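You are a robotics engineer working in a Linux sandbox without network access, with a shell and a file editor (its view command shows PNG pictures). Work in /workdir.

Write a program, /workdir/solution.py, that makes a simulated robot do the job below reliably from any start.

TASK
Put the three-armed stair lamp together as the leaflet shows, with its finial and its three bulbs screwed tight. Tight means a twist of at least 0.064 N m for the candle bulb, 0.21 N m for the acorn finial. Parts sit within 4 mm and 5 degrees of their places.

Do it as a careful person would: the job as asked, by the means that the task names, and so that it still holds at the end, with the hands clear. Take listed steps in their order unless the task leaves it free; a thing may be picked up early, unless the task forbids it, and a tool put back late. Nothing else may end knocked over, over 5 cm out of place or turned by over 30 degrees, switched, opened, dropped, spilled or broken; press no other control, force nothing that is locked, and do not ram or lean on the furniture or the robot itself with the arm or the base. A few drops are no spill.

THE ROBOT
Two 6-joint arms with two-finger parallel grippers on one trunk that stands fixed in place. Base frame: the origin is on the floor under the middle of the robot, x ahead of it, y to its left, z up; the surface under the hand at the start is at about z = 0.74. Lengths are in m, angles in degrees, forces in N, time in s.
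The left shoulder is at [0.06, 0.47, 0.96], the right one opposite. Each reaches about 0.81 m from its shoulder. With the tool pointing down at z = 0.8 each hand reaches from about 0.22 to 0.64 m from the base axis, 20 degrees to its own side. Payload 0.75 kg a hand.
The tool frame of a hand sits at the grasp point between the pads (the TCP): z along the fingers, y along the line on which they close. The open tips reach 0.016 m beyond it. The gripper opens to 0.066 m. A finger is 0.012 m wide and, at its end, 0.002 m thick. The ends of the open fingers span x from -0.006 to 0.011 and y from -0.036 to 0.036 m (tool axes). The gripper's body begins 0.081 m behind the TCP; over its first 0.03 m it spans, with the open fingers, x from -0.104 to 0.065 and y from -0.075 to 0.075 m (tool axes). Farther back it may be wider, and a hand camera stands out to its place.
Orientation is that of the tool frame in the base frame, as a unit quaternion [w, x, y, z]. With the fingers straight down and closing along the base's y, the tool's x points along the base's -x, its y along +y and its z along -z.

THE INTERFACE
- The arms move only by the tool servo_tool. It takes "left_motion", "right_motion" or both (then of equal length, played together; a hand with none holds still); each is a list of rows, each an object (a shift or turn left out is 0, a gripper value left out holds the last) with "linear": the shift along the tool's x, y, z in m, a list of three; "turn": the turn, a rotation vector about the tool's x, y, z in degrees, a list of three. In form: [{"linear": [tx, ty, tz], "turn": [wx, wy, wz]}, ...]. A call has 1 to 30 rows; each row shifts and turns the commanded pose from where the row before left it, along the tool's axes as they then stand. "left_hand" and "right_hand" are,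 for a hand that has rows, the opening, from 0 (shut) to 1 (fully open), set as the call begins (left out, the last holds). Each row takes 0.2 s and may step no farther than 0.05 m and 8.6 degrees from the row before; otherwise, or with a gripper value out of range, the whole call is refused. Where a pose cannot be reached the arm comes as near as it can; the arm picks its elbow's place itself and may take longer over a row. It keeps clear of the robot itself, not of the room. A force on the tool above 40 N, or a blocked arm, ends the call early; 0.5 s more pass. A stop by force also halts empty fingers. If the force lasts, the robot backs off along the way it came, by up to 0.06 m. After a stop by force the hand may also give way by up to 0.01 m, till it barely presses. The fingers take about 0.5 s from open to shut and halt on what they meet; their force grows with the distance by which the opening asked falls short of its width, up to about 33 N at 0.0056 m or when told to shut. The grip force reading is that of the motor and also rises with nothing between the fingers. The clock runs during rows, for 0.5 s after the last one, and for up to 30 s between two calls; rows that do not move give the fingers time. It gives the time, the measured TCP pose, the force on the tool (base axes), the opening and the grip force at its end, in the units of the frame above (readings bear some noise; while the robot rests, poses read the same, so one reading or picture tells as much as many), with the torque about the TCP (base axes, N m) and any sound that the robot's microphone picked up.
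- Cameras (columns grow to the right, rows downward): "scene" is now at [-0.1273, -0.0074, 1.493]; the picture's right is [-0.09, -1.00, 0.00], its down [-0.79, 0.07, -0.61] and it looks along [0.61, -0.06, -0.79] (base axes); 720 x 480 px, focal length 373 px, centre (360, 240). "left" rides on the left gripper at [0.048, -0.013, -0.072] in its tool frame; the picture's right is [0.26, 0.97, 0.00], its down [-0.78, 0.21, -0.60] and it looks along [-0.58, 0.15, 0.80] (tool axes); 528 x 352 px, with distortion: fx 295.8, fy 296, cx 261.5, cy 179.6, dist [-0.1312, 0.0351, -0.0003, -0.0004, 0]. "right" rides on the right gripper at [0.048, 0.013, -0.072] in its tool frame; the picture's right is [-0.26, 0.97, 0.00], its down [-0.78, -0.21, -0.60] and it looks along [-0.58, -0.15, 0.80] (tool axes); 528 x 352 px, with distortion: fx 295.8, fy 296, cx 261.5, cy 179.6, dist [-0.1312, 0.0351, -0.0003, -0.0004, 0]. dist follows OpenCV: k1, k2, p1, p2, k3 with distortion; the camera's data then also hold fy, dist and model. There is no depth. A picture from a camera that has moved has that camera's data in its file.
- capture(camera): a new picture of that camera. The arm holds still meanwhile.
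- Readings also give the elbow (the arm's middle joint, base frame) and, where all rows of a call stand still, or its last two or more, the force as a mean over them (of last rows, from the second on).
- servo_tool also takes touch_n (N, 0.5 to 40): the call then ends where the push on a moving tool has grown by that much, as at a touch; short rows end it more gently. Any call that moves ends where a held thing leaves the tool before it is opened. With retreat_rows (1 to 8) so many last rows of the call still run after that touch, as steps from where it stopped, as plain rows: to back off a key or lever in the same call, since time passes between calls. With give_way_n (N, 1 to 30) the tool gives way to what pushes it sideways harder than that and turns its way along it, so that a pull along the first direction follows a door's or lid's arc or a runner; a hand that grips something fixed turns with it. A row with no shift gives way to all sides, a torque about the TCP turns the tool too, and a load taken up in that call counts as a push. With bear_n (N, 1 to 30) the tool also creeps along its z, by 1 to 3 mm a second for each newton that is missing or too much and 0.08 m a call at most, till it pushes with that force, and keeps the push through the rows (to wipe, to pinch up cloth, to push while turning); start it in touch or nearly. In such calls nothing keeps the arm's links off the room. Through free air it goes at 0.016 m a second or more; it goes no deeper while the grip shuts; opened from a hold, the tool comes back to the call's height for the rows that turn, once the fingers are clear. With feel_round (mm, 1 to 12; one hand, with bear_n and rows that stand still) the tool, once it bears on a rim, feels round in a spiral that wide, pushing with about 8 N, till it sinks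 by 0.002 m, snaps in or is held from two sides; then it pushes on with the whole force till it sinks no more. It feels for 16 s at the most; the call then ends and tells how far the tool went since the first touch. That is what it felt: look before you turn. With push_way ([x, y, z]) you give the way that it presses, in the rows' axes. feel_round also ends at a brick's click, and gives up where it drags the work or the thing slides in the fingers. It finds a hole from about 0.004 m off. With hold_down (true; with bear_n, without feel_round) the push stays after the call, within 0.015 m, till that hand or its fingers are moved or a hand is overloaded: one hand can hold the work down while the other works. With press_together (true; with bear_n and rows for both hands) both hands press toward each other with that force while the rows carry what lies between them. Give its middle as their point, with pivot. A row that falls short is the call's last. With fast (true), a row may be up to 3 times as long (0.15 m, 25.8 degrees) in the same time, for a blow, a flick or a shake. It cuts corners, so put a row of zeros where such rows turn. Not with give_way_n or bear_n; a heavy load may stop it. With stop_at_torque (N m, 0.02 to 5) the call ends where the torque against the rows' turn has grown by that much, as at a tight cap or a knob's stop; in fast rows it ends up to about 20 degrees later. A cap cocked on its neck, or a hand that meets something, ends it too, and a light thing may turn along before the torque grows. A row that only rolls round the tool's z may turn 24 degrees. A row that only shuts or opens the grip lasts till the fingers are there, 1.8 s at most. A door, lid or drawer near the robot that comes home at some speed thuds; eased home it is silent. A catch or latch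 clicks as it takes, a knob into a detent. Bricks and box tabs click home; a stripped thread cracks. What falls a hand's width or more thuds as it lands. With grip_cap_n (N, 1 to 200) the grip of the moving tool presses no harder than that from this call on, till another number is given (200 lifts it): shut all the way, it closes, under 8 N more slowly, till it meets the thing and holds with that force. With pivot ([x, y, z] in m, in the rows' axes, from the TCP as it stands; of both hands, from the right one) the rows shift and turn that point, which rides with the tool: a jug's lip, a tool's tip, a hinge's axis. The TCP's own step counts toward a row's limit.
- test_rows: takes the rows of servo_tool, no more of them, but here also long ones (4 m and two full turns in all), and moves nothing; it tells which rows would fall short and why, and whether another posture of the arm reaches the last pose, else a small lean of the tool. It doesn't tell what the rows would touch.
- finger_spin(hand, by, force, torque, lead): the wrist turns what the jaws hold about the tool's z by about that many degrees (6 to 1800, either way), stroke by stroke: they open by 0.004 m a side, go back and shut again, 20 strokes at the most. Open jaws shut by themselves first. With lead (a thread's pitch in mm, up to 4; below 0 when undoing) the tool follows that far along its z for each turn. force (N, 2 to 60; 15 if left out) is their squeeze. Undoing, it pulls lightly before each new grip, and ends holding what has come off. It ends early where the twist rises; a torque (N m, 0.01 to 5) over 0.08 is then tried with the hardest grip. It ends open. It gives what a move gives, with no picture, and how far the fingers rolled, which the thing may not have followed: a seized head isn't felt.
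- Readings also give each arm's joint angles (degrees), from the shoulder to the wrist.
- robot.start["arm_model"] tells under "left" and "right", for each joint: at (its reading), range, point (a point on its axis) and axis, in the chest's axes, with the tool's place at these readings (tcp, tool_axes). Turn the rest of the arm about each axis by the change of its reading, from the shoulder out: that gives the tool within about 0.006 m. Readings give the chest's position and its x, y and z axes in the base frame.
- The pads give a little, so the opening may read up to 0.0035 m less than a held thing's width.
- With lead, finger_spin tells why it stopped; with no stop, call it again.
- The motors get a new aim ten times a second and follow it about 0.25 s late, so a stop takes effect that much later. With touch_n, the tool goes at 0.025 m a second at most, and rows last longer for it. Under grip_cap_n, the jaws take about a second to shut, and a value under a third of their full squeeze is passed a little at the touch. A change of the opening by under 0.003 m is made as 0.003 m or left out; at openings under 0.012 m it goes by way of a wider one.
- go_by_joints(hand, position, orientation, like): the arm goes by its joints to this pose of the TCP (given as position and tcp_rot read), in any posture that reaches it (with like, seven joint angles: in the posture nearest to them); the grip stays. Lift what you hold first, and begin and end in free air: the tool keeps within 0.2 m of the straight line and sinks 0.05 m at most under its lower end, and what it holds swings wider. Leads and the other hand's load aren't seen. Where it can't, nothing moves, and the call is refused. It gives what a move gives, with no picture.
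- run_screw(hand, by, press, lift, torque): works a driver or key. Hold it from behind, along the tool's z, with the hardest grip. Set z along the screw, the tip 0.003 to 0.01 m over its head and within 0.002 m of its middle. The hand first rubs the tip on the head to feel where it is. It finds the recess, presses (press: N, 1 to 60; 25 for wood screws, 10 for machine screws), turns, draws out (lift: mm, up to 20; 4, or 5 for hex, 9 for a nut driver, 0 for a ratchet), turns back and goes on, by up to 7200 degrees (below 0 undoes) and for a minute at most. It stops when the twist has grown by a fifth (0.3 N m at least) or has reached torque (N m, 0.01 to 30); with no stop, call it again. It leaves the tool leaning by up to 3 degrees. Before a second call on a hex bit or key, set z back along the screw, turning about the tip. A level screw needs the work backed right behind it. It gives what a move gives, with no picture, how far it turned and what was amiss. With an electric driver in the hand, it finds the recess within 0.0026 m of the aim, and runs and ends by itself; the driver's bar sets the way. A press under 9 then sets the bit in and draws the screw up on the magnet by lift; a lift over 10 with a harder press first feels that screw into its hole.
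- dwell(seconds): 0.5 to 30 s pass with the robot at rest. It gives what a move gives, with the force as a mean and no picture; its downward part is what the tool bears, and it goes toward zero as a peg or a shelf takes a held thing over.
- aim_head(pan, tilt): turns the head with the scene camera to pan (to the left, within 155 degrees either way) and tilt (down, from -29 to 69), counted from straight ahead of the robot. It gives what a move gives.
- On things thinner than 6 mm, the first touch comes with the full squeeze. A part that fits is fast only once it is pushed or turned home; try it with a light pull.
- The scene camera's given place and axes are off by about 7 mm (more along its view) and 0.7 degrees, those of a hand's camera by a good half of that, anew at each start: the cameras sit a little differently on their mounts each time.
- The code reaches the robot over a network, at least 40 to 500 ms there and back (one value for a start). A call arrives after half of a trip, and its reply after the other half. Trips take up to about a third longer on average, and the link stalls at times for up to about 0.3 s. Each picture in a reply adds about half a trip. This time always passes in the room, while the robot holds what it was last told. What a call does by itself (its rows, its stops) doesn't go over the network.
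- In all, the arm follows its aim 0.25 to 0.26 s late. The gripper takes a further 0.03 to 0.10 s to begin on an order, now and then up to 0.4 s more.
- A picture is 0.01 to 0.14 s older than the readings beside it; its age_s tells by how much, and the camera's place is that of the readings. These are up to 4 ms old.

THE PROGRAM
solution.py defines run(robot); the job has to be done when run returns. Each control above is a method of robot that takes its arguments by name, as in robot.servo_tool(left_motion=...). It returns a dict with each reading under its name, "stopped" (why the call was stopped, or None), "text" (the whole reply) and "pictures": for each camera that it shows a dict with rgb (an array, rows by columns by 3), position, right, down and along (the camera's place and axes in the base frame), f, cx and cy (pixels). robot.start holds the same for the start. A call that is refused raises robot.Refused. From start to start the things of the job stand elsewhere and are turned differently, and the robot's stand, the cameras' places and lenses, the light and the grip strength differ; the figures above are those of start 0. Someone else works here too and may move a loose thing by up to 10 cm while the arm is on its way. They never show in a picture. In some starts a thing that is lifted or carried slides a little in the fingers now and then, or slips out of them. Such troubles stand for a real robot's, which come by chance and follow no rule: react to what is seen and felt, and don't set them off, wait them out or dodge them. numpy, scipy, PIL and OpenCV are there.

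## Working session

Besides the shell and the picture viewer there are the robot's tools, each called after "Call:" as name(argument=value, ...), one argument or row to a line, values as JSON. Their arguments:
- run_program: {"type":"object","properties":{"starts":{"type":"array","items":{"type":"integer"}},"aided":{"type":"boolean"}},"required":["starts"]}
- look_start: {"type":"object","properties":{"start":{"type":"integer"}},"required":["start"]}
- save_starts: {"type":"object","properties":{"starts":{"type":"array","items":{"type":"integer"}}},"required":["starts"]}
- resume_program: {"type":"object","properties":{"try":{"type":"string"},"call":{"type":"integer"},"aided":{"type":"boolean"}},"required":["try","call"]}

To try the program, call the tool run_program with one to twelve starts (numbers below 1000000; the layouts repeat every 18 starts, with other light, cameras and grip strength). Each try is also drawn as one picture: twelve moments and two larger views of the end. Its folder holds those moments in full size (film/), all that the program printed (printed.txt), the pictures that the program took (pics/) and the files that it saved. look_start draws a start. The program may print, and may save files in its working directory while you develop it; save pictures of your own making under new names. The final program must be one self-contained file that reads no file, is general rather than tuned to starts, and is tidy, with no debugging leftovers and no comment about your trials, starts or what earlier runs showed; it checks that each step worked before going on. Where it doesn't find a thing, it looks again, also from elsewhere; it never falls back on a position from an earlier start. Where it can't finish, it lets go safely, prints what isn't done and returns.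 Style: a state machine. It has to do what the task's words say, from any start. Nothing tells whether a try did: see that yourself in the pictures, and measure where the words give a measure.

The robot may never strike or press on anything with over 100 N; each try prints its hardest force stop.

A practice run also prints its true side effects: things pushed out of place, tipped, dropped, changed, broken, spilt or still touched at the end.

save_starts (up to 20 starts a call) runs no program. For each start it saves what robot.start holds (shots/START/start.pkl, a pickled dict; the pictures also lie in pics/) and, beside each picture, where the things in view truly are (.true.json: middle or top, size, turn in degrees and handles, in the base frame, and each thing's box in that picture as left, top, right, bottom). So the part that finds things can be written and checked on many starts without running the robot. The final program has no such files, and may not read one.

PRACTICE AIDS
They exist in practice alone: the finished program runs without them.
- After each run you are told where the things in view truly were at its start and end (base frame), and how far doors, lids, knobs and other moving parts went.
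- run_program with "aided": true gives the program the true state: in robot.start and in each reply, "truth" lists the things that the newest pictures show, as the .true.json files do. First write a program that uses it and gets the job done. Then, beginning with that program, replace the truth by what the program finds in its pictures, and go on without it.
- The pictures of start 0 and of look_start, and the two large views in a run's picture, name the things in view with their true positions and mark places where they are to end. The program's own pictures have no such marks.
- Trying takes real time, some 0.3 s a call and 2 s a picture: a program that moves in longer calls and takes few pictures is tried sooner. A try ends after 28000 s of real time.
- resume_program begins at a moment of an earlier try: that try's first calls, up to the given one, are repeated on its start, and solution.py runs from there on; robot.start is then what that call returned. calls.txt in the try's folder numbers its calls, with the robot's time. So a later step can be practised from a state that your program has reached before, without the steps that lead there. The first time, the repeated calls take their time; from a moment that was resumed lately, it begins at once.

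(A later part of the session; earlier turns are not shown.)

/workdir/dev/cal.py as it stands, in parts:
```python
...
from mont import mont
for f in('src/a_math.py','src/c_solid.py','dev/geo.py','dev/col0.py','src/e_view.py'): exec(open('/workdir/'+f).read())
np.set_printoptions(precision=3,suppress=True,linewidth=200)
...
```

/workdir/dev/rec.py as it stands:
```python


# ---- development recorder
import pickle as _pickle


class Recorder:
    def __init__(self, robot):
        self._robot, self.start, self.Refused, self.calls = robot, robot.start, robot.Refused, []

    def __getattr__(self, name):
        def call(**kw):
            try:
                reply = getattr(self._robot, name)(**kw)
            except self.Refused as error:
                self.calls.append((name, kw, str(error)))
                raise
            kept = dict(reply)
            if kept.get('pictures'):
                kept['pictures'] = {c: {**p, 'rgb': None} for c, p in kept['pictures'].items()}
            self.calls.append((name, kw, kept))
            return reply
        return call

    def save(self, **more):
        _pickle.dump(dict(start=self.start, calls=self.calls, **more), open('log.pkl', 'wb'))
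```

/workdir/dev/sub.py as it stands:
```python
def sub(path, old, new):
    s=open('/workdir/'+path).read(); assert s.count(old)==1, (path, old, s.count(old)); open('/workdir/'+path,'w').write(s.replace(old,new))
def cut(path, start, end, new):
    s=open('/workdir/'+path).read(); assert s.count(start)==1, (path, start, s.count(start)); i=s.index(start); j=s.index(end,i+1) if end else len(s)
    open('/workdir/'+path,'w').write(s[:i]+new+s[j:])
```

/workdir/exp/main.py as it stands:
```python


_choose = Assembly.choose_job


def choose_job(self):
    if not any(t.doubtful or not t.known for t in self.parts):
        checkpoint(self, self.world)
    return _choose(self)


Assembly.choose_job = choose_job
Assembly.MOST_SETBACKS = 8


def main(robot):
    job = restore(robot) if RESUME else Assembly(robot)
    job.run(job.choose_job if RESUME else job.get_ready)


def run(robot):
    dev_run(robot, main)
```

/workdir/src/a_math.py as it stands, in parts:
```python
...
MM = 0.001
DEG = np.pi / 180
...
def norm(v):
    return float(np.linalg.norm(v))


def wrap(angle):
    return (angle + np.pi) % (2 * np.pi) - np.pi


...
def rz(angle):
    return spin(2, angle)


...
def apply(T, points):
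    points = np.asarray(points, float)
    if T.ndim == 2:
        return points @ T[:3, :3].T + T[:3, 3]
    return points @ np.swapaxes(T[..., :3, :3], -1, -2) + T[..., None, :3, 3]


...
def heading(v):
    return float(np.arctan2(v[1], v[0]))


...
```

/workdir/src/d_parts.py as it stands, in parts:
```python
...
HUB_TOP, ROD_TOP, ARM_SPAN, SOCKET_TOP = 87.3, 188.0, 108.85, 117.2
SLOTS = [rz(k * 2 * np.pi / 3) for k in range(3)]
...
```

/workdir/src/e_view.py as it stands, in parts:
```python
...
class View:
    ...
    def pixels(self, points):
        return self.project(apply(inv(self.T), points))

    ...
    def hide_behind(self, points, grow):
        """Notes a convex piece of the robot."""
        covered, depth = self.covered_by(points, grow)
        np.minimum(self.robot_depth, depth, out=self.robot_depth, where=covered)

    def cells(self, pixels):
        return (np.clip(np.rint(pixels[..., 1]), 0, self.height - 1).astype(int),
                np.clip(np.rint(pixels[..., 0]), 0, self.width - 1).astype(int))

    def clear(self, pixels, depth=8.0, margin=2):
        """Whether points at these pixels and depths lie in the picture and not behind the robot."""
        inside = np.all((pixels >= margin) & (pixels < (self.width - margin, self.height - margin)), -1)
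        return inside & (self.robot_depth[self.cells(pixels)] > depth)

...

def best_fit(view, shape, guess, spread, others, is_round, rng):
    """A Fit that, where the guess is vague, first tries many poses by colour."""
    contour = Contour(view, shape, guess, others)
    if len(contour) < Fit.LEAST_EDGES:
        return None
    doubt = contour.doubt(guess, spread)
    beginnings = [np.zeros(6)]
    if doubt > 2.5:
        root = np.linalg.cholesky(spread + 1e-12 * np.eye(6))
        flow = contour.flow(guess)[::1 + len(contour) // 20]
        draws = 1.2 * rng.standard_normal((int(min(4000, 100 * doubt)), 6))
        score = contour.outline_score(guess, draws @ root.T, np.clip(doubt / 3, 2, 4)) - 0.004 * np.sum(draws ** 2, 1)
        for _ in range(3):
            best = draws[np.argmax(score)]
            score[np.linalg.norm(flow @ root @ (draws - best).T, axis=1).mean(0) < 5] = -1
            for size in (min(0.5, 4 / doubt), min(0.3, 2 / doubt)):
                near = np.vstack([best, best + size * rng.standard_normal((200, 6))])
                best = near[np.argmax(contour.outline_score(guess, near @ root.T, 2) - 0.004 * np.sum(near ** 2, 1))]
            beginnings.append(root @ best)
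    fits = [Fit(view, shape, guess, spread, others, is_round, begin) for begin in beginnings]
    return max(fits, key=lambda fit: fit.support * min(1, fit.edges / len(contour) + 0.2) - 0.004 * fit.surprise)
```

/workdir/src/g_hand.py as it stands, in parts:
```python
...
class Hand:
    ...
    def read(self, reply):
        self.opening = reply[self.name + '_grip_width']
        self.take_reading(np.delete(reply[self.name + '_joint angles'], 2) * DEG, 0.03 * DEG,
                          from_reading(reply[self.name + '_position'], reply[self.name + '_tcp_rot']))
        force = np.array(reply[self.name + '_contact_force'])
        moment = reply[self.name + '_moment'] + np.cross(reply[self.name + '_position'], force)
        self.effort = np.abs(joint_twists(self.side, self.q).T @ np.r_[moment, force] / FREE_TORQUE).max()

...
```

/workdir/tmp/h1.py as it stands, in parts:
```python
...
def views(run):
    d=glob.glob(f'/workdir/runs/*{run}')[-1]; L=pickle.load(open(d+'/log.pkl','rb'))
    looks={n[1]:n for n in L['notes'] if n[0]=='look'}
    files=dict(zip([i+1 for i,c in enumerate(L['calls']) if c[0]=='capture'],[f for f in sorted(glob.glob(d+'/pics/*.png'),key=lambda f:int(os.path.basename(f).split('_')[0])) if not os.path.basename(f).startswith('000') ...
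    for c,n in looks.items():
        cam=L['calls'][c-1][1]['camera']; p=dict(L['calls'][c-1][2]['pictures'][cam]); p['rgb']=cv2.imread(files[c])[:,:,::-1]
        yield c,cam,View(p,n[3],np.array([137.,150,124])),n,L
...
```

```bash
cd /workdir && cat > tmp/ed.py <<'E'
exec(open('/workdir/dev/sub.py').read())
sub('src/e_view.py','''def best_fit(view''','''def pocket_turn(view, T):
    """By what angle the pockets of a foot at pose T seem turned, and how far that outdoes all other angles."""
    across, outward = np.linspace(-7, 7, 6), np.linspace(14, 27.5, 6)
    border = ([(12.7, y, 1, 0) for y in across] + [(x, 8 * way, 0, -way) for x in outward for way in (1, -1)]
              + [(x, 4.8 * way, 0, -way) for x in (30.5, 33, 35.5) for way in (1, -1)])
    x, y, dx, dy = np.transpose(border)
    turns = np.arange(-60, 60) * DEG
    frames = T @ rz(turns)[:, None] @ np.array(SLOTS)
    sides = [view.pixels(apply(frames, np.c_[x + k * dx, y + k * dy, HUB_TOP + 0 * x] * MM)) for k in (1.5, -1.5)]
    inside, outside = (view.signal[(*view.cells(pixels), 0)] for pixels in sides)
    darker = (outside - inside) / (outside + inside + 0.1)
    seen = view.clear(sides[0], norm(T[:3, 3] - view.T[:3, 3]))
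    score = np.sum(seen * np.minimum(np.maximum(darker, -0.4 * darker), 0.2), (1, 2)) / (seen.sum((1, 2)) + 20)
    best = np.argmax(score)
    return turns[best], score[best] - score[np.abs(wrap(3 * (turns - turns[best]))) > 36 * DEG].max()


def best_fit(view''')
E
python3 tmp/ed.py; cat > tmp/y1.py <<'E'
exec(open('/workdir/tmp/h1.py').read().split("if __name__")[0])
for run in sys.argv[1:]:
    out=[]
    for c,cam,v,n,L in views(run):
        if c>215: break
        tr=[t for t in L['calls'][c-1][2].get('truth',[]) if t['name']=='lamp foot']
        for i,name,T,o in n[4]:
            if name=='foot' and o is True and tr:
                for h,(Th,op,_) in zip(('left','right'),n[5]):
                    if h==cam:
                        depths = np.arange(16, -65, -4); fs=lambda z:np.array([-1.7, 8.2, -0.26, 1.32]) + (16 - z) / 56 * np.array([-19.4, 11.6, 5.16, 23.28])
                        sections = [[(x, y + op / MM / 2, z) for x in s[:2] for y in s[2:]] for z, s in zip(depths, map(fs, depths))]
                        for mirror in (1, -1):
                            for piece in zip(sections, sections[1:]): v.hide_behind(apply(Th, np.vstack(piece) * (MM, mirror * MM, MM)), 3)
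                d,m=pocket_turn(v,T); err=wrap(3*(heading(T[:3,0])+d-(tr[0]['yaw']+90)*DEG))/3/DEG
                out.append(f"{c}{cam[0]} d{norm(T[:3,3]-v.T[:3,3])*100:.0f} t{d/DEG:.0f} e{err:.0f} m{m*100:.0f}")
    print(run,' | '.join(out))
E
python3 tmp/y1.py 017_start38 017_start36 012_start20 012_start25 012_start33 012_start29
```

```text
017_start38 8l d49 t0 e0 m6 | 11l d41 t-2 e-1 m6 | 20r d46 t-2 e-1 m6 | 28l d38 t-60 e-59 m0 | 30l d30 t-60 e-59 m0 | 40r d48 t-60 e-59 m0 | 75l d39 t-60 e-59 m0 | 77l d39 t-60 e-59 m0 | 84l d39 t-60 e-59 m0 | 86l d37 t-60 e-59 m0 | 87l d37 t-60 e-59 m0 | 91l d39 t-60 e-59 m0 | 92s d98 t0 e1 m6 | 95l d36 t-60 e-59 m0 | 126l d22 t-60 e-59 m0 | 134r d25 t-60 e-59 m0 | 136r d24 t-60 e-59 m0 | 142r d25 t-60 e-59 m0 | 159s d98 t-1 e-0 m6 | 166l d23 t-1 e-0 m8 | 168l d20 t1 e2 m8 | 173l d18 t-2 e-2 m6 | 175l d18 t2 e2 m6 | 177l d18 t1 e1 m7 | 179l d18 t2 e2 m7 | 202l d22 t24 e-1 m5 | 205l d22 t27 e2 m4 | 213l d20 t27 e1 m3 | 215l d20 t26 e0 m4
017_start36 8l d49 t-1 e-0 m5 | 11l d39 t1 e2 m7 | 20r d45 t-1 e-1 m7 | 26l d38 t-60 e-60 m0 | 40r d41 t-60 e-60 m0 | 42r d35 t2 e2 m0 | 44r d30 t1 e1 m6 | 60r d32 t-60 e-60 m0 | 62r d31 t-60 e-60 m0 | 67r d32 t-60 e-60 m0 | 83s d98 t-1 e-1 m6 | 90l d23 t-60 e-59 m0 | 92l d22 t-60 e-59 m0 | 96l d22 t-60 e-59 m0 | 113s d98 t0 e0 m6 | 122l d22 t-1 e-1 m8 | 124l d20 t0 e0 m8 | 131l d17 t-1 e-1 m8 | 133l d17 t1 e1 m7 | 135l d17 t-1 e-1 m8 | 137l d17 t-1 e-1 m8 | 139l d17 t0 e0 m8 | 143l d22 t-2 e-2 m7 | 148l d37 t-60 e-60 m0 | 150l d35 t-60 e-60 m0 | 155l d35 t-4 e-4 m1 | 158l d21 t2 e3 m4 | 160l d21 t1 e1 m3 | 168l d19 t0 e0 m2 | 170l d19 t-3 e-3 m2 | 174l d21 t1 e1 m2 | 176l d21 t3 e3 m3 | 186l d20 t-2 e-2 m3 | 188l d20 t3 e3 m2 | 192l d22 t-2 e-2 m2 | 195l d22 t-2 e-2 m3 | 202l d20 t-3 e-3 m2 |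 204l d20 t0 e0 m2 | 208l d22 t2 e2 m1 | 210l d22 t-1 e-1 m3
012_start20 17l d33 t-60 e60 m0 | 19l d31 t-60 e-60 m0 | 23l d27 t-1 e-1 m8 | 35r d38 t-60 e-60 m0 | 39r d35 t-60 e-60 m0 | 41r d28 t-60 e-59 m0
012_start25 13l d40 t-60 e60 m0 | 15l d30 t0 e0 m1 | 18l d28 t1 e1 m8 | 23l d27 t-60 e-60 m0 | 33r d35 t-60 e-60 m0 | 35r d36 t1 e1 m2 | 39r d30 t-1 e-1 m5 | 41r d27 t-60 e60 m0
012_start33 12l d35 t-60 e-60 m0 | 14l d32 t-60 e-60 m0 | 18l d21 t-1 e-1 m3 | 23l d27 t0 e-0 m9 | 45r d26 t-60 e60 m0 | 47r d26 t-1 e-1 m5
012_start29 12l d29 t-60 e-60 m0 | 15l d28 t-60 e60 m0 | 19l d27 t-60 e60 m0 | 21l d27 t-2 e-2 m8 | 36r d32 t-60 e-60 m0 | 38r d29 t-60 e-60 m0 | 40r d26 t-60 e-60 m0
```

```bash
cd /workdir && python3 dev/lg.py 017_start41 66 89 | cut -c1-170;  python3 dev/lg.py 017_start38 71 95 | cut -c1-170; python3 dev/ov.py 017_start41 "range(66,90)" 3 1 2>&1 | tail -3
```

```text
66 in hand [ 0.8   0.7  -0.63 -0.17 -0.21 -0.42] sag [-0.17  1.04  0.6   0.11  0.01 -0.  ]
66 STATE trials
66 put arm on arm holder [526.81 270.02 814.98] cost 0.25 [  23.41   41.14   75.59    0.02   62.58 -153.31]
69   seen [ 1.38  0.83 39.95] virtual [-1.57  1.41 39.97] tilt [ 0.61 -0.03  0.25] F [-4.1  1.1 -0.5] e 0.7
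71   seen [ 4.67 -3.63 15.48] virtual [ 3.62 -3.63 15.55] tilt [-9.12 -8.81 -0.45] F [ 4.3 -2.5 -2.5] e 0.5
73   hover [ 3.62 -2.88  9.3 ] virtual [ 3.14 -2.86  9.47] tilt [-9.38 -9.33 -0.33] F [ 2.7 -0.9 -1.5] e 0.3
74   pressed [ 5.35 -3.89  4.07] virtual [ 3.13 -3.22  1.01] tilt [ -9.65 -10.26  -0.09] F [ 1.5 -1.   1. ] e 0.4
75   pressed [-1.44  1.1   2.17] virtual [-2.29  2.23  0.51] tilt [-9.39 -9.13 -0.18] F [ 4.2 -2.1 -3. ] e 0.5
76   seen [-0.71  1.76  2.23] virtual [-1.83  3.08  0.63] tilt [-9.2  -8.81 -0.41] F [ 4.2 -2.1 -3. ] e 0.5
78   seen [ 1.46  0.55 -1.93] virtual [ 0.78 -0.58 -4.45] tilt [ 0.26 -3.35  0.35] F [-3.6  2.4 -1.4] e 0.9
79   seen [ 1.37  0.49 -1.89] virtual [ 0.71 -0.61 -4.42] tilt [ 0.07 -3.23  0.28] F [-3.6  2.4 -1.4] e 0.9
79 STATE let_go
83 released False [-1.11  2.38  4.72] 0.52 []
84 STATE choose_job
84 STATE inspect
87 find arm 7 0.55 [512.47 311.01 766.57]
87 find arm 7 0.63 [518.21 315.87 756.86]
87 STATE choose_job
87 STATE inspect
89 find arm 7 0.7 [511.18 309.96 766.93]
89 STATE choose_job
89 site [350.  70.] cost 11.97 False ['cover', 'bulb']
89 STATE take
89 take cover 10 right pitch 30.0 yaw 60.0 cost 0.31 [67.28 59.16 53.9  -3.25 37.07 13.7 ]
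71 in hand [-1.22 -1.76 -2.06 -1.1  -0.28 -1.38] sag [-0.23  1.33  0.66  0.11 -0.   -0.57]
71 STATE trials
71 put arm on arm holder [516.5  370.38 815.08] cost 0.34 [  15.38   33.     90.97   -7.9    53.94 -140.12]
75   seen [ 2.02  0.14 38.85] virtual [ 0.73 -0.77 38.79] tilt [ 0.   -0.91  0.67] F [-3.5  1.  -0.7] e 0.7
77   seen [ 2.95 -3.22 16.64] virtual [ 2.8  -3.92 16.63] tilt [-8.63 -8.55 -0.62] F [ 3.8 -2.  -2.7] e 0.5
81   hover [ 3.08 -3.08  8.56] virtual [ 2.67 -3.08  8.69] tilt [-9.05 -9.51 -0.25] F [ 1.7 -0.7  0. ] e 0.3
82   pressed [ 4.1  -3.39  3.45] virtual [ 3.12 -3.19  1.  ] tilt [ -9.19 -10.03  -0.22] F [ 0.8  0.3 -1. ] e 0.2
83   pressed [-0.86 -0.34  2.47] virtual [-2.28  2.25  0.51] tilt [-8.92 -9.12 -0.44] F [ 3.6 -0.8 -2.2] e 0.4
84   seen [-0.59  1.2   1.83] virtual [-1.27  2.86 -0.11] tilt [-9.05 -9.31 -1.23] F [ 3.6 -0.8 -2.2] e 0.4
86   seen [ 0.06  0.93 -2.82] virtual [ 3.64 -0.68 -3.95] tilt [-0.04 -2.66 -1.  ] F [-2.8  1.4 -0.6] e 0.6
87   seen [ 0.29  0.76 -3.04] virtual [ 3.75 -0.67 -4.21] tilt [-0.12 -2.72 -1.04] F [-2.8  1.4 -0.6] e 0.6
87 STATE let_go
91 released True [ -0.81 -12.73   0.38] 11.24 [([0.479, 0.361, 0.785], 5.0, 12, [0.745, 0.824])]
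92 STATE choose_job
92 STATE inspect
95 find arm 9 0.7 [491.83 280.32 764.27]
95 STATE choose_job
95 site [350.  90.] cost 14.64 False ['bulb', 'bulb']
95 STATE take
95 take bulb 13 left pitch -37.5 yaw 180.0 cost 2.91 [  39.57   45.82   96.63   58.1    58.68 -135.69]
['66 left', '69 left', '71 left', '76 left', '78 left', '79 left', '83 left', '84 scene', '87 left', '89 left']
```

View /workdir/tmp/a.png

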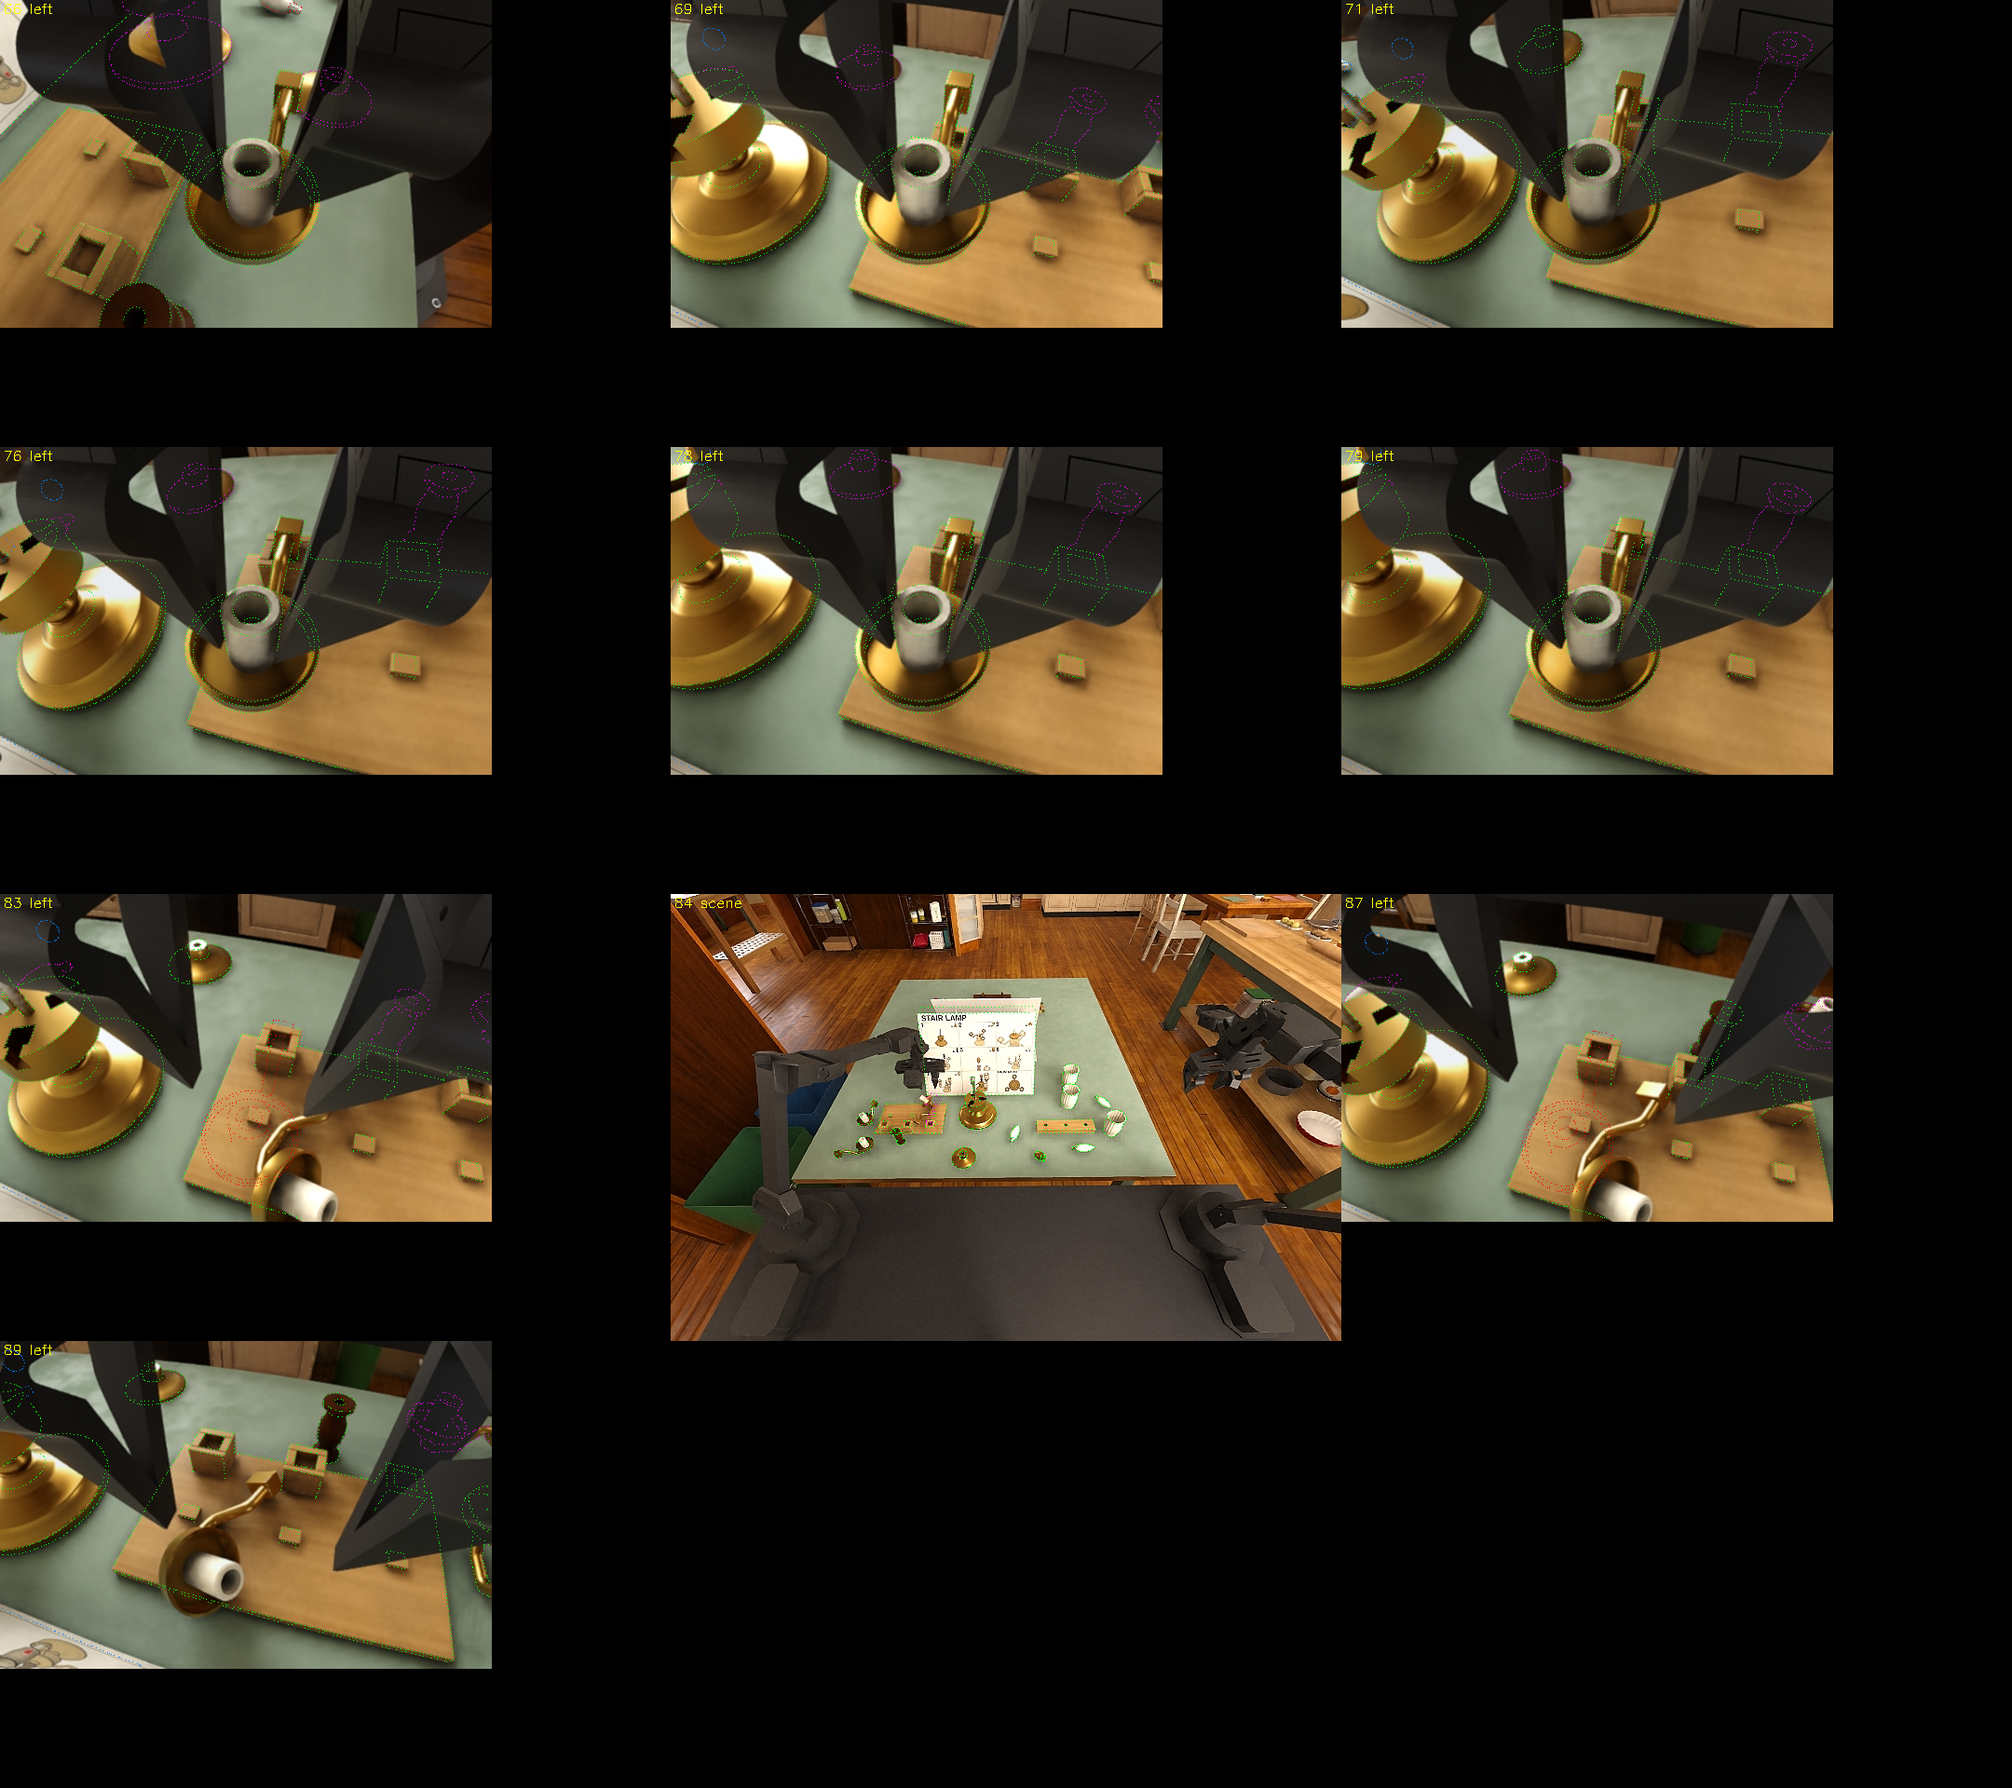

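```bash
cd /workdir && wc -l src/* && cat build.sh
```

```text
   163 src/a_math.py
    57 src/b_arm.py
   237 src/c_solid.py
   170 src/d_parts.py
   305 src/e_view.py
   140 src/f_belief.py
   238 src/g_hand.py
   321 src/h_world.py
    98 src/i_find.py
   273 src/j_plan.py
   319 src/k_carry.py
   259 src/l_job.py
  2580 total
#!/bin/bash
# build.sh [main.py]: development build; without argument the final program (dev-only lines dropped)
cd /workdir
if [ -n "$1" ]; then cat src/*.py dev/rec.py dev/aid.py "$@" > solution.py; else cat src/*.py | grep -vE '^\s*(say|note_fit|self\.say)\(' > solution.py; fi
python3 -m py_compile solution.py && rm -rf __pycache__
```

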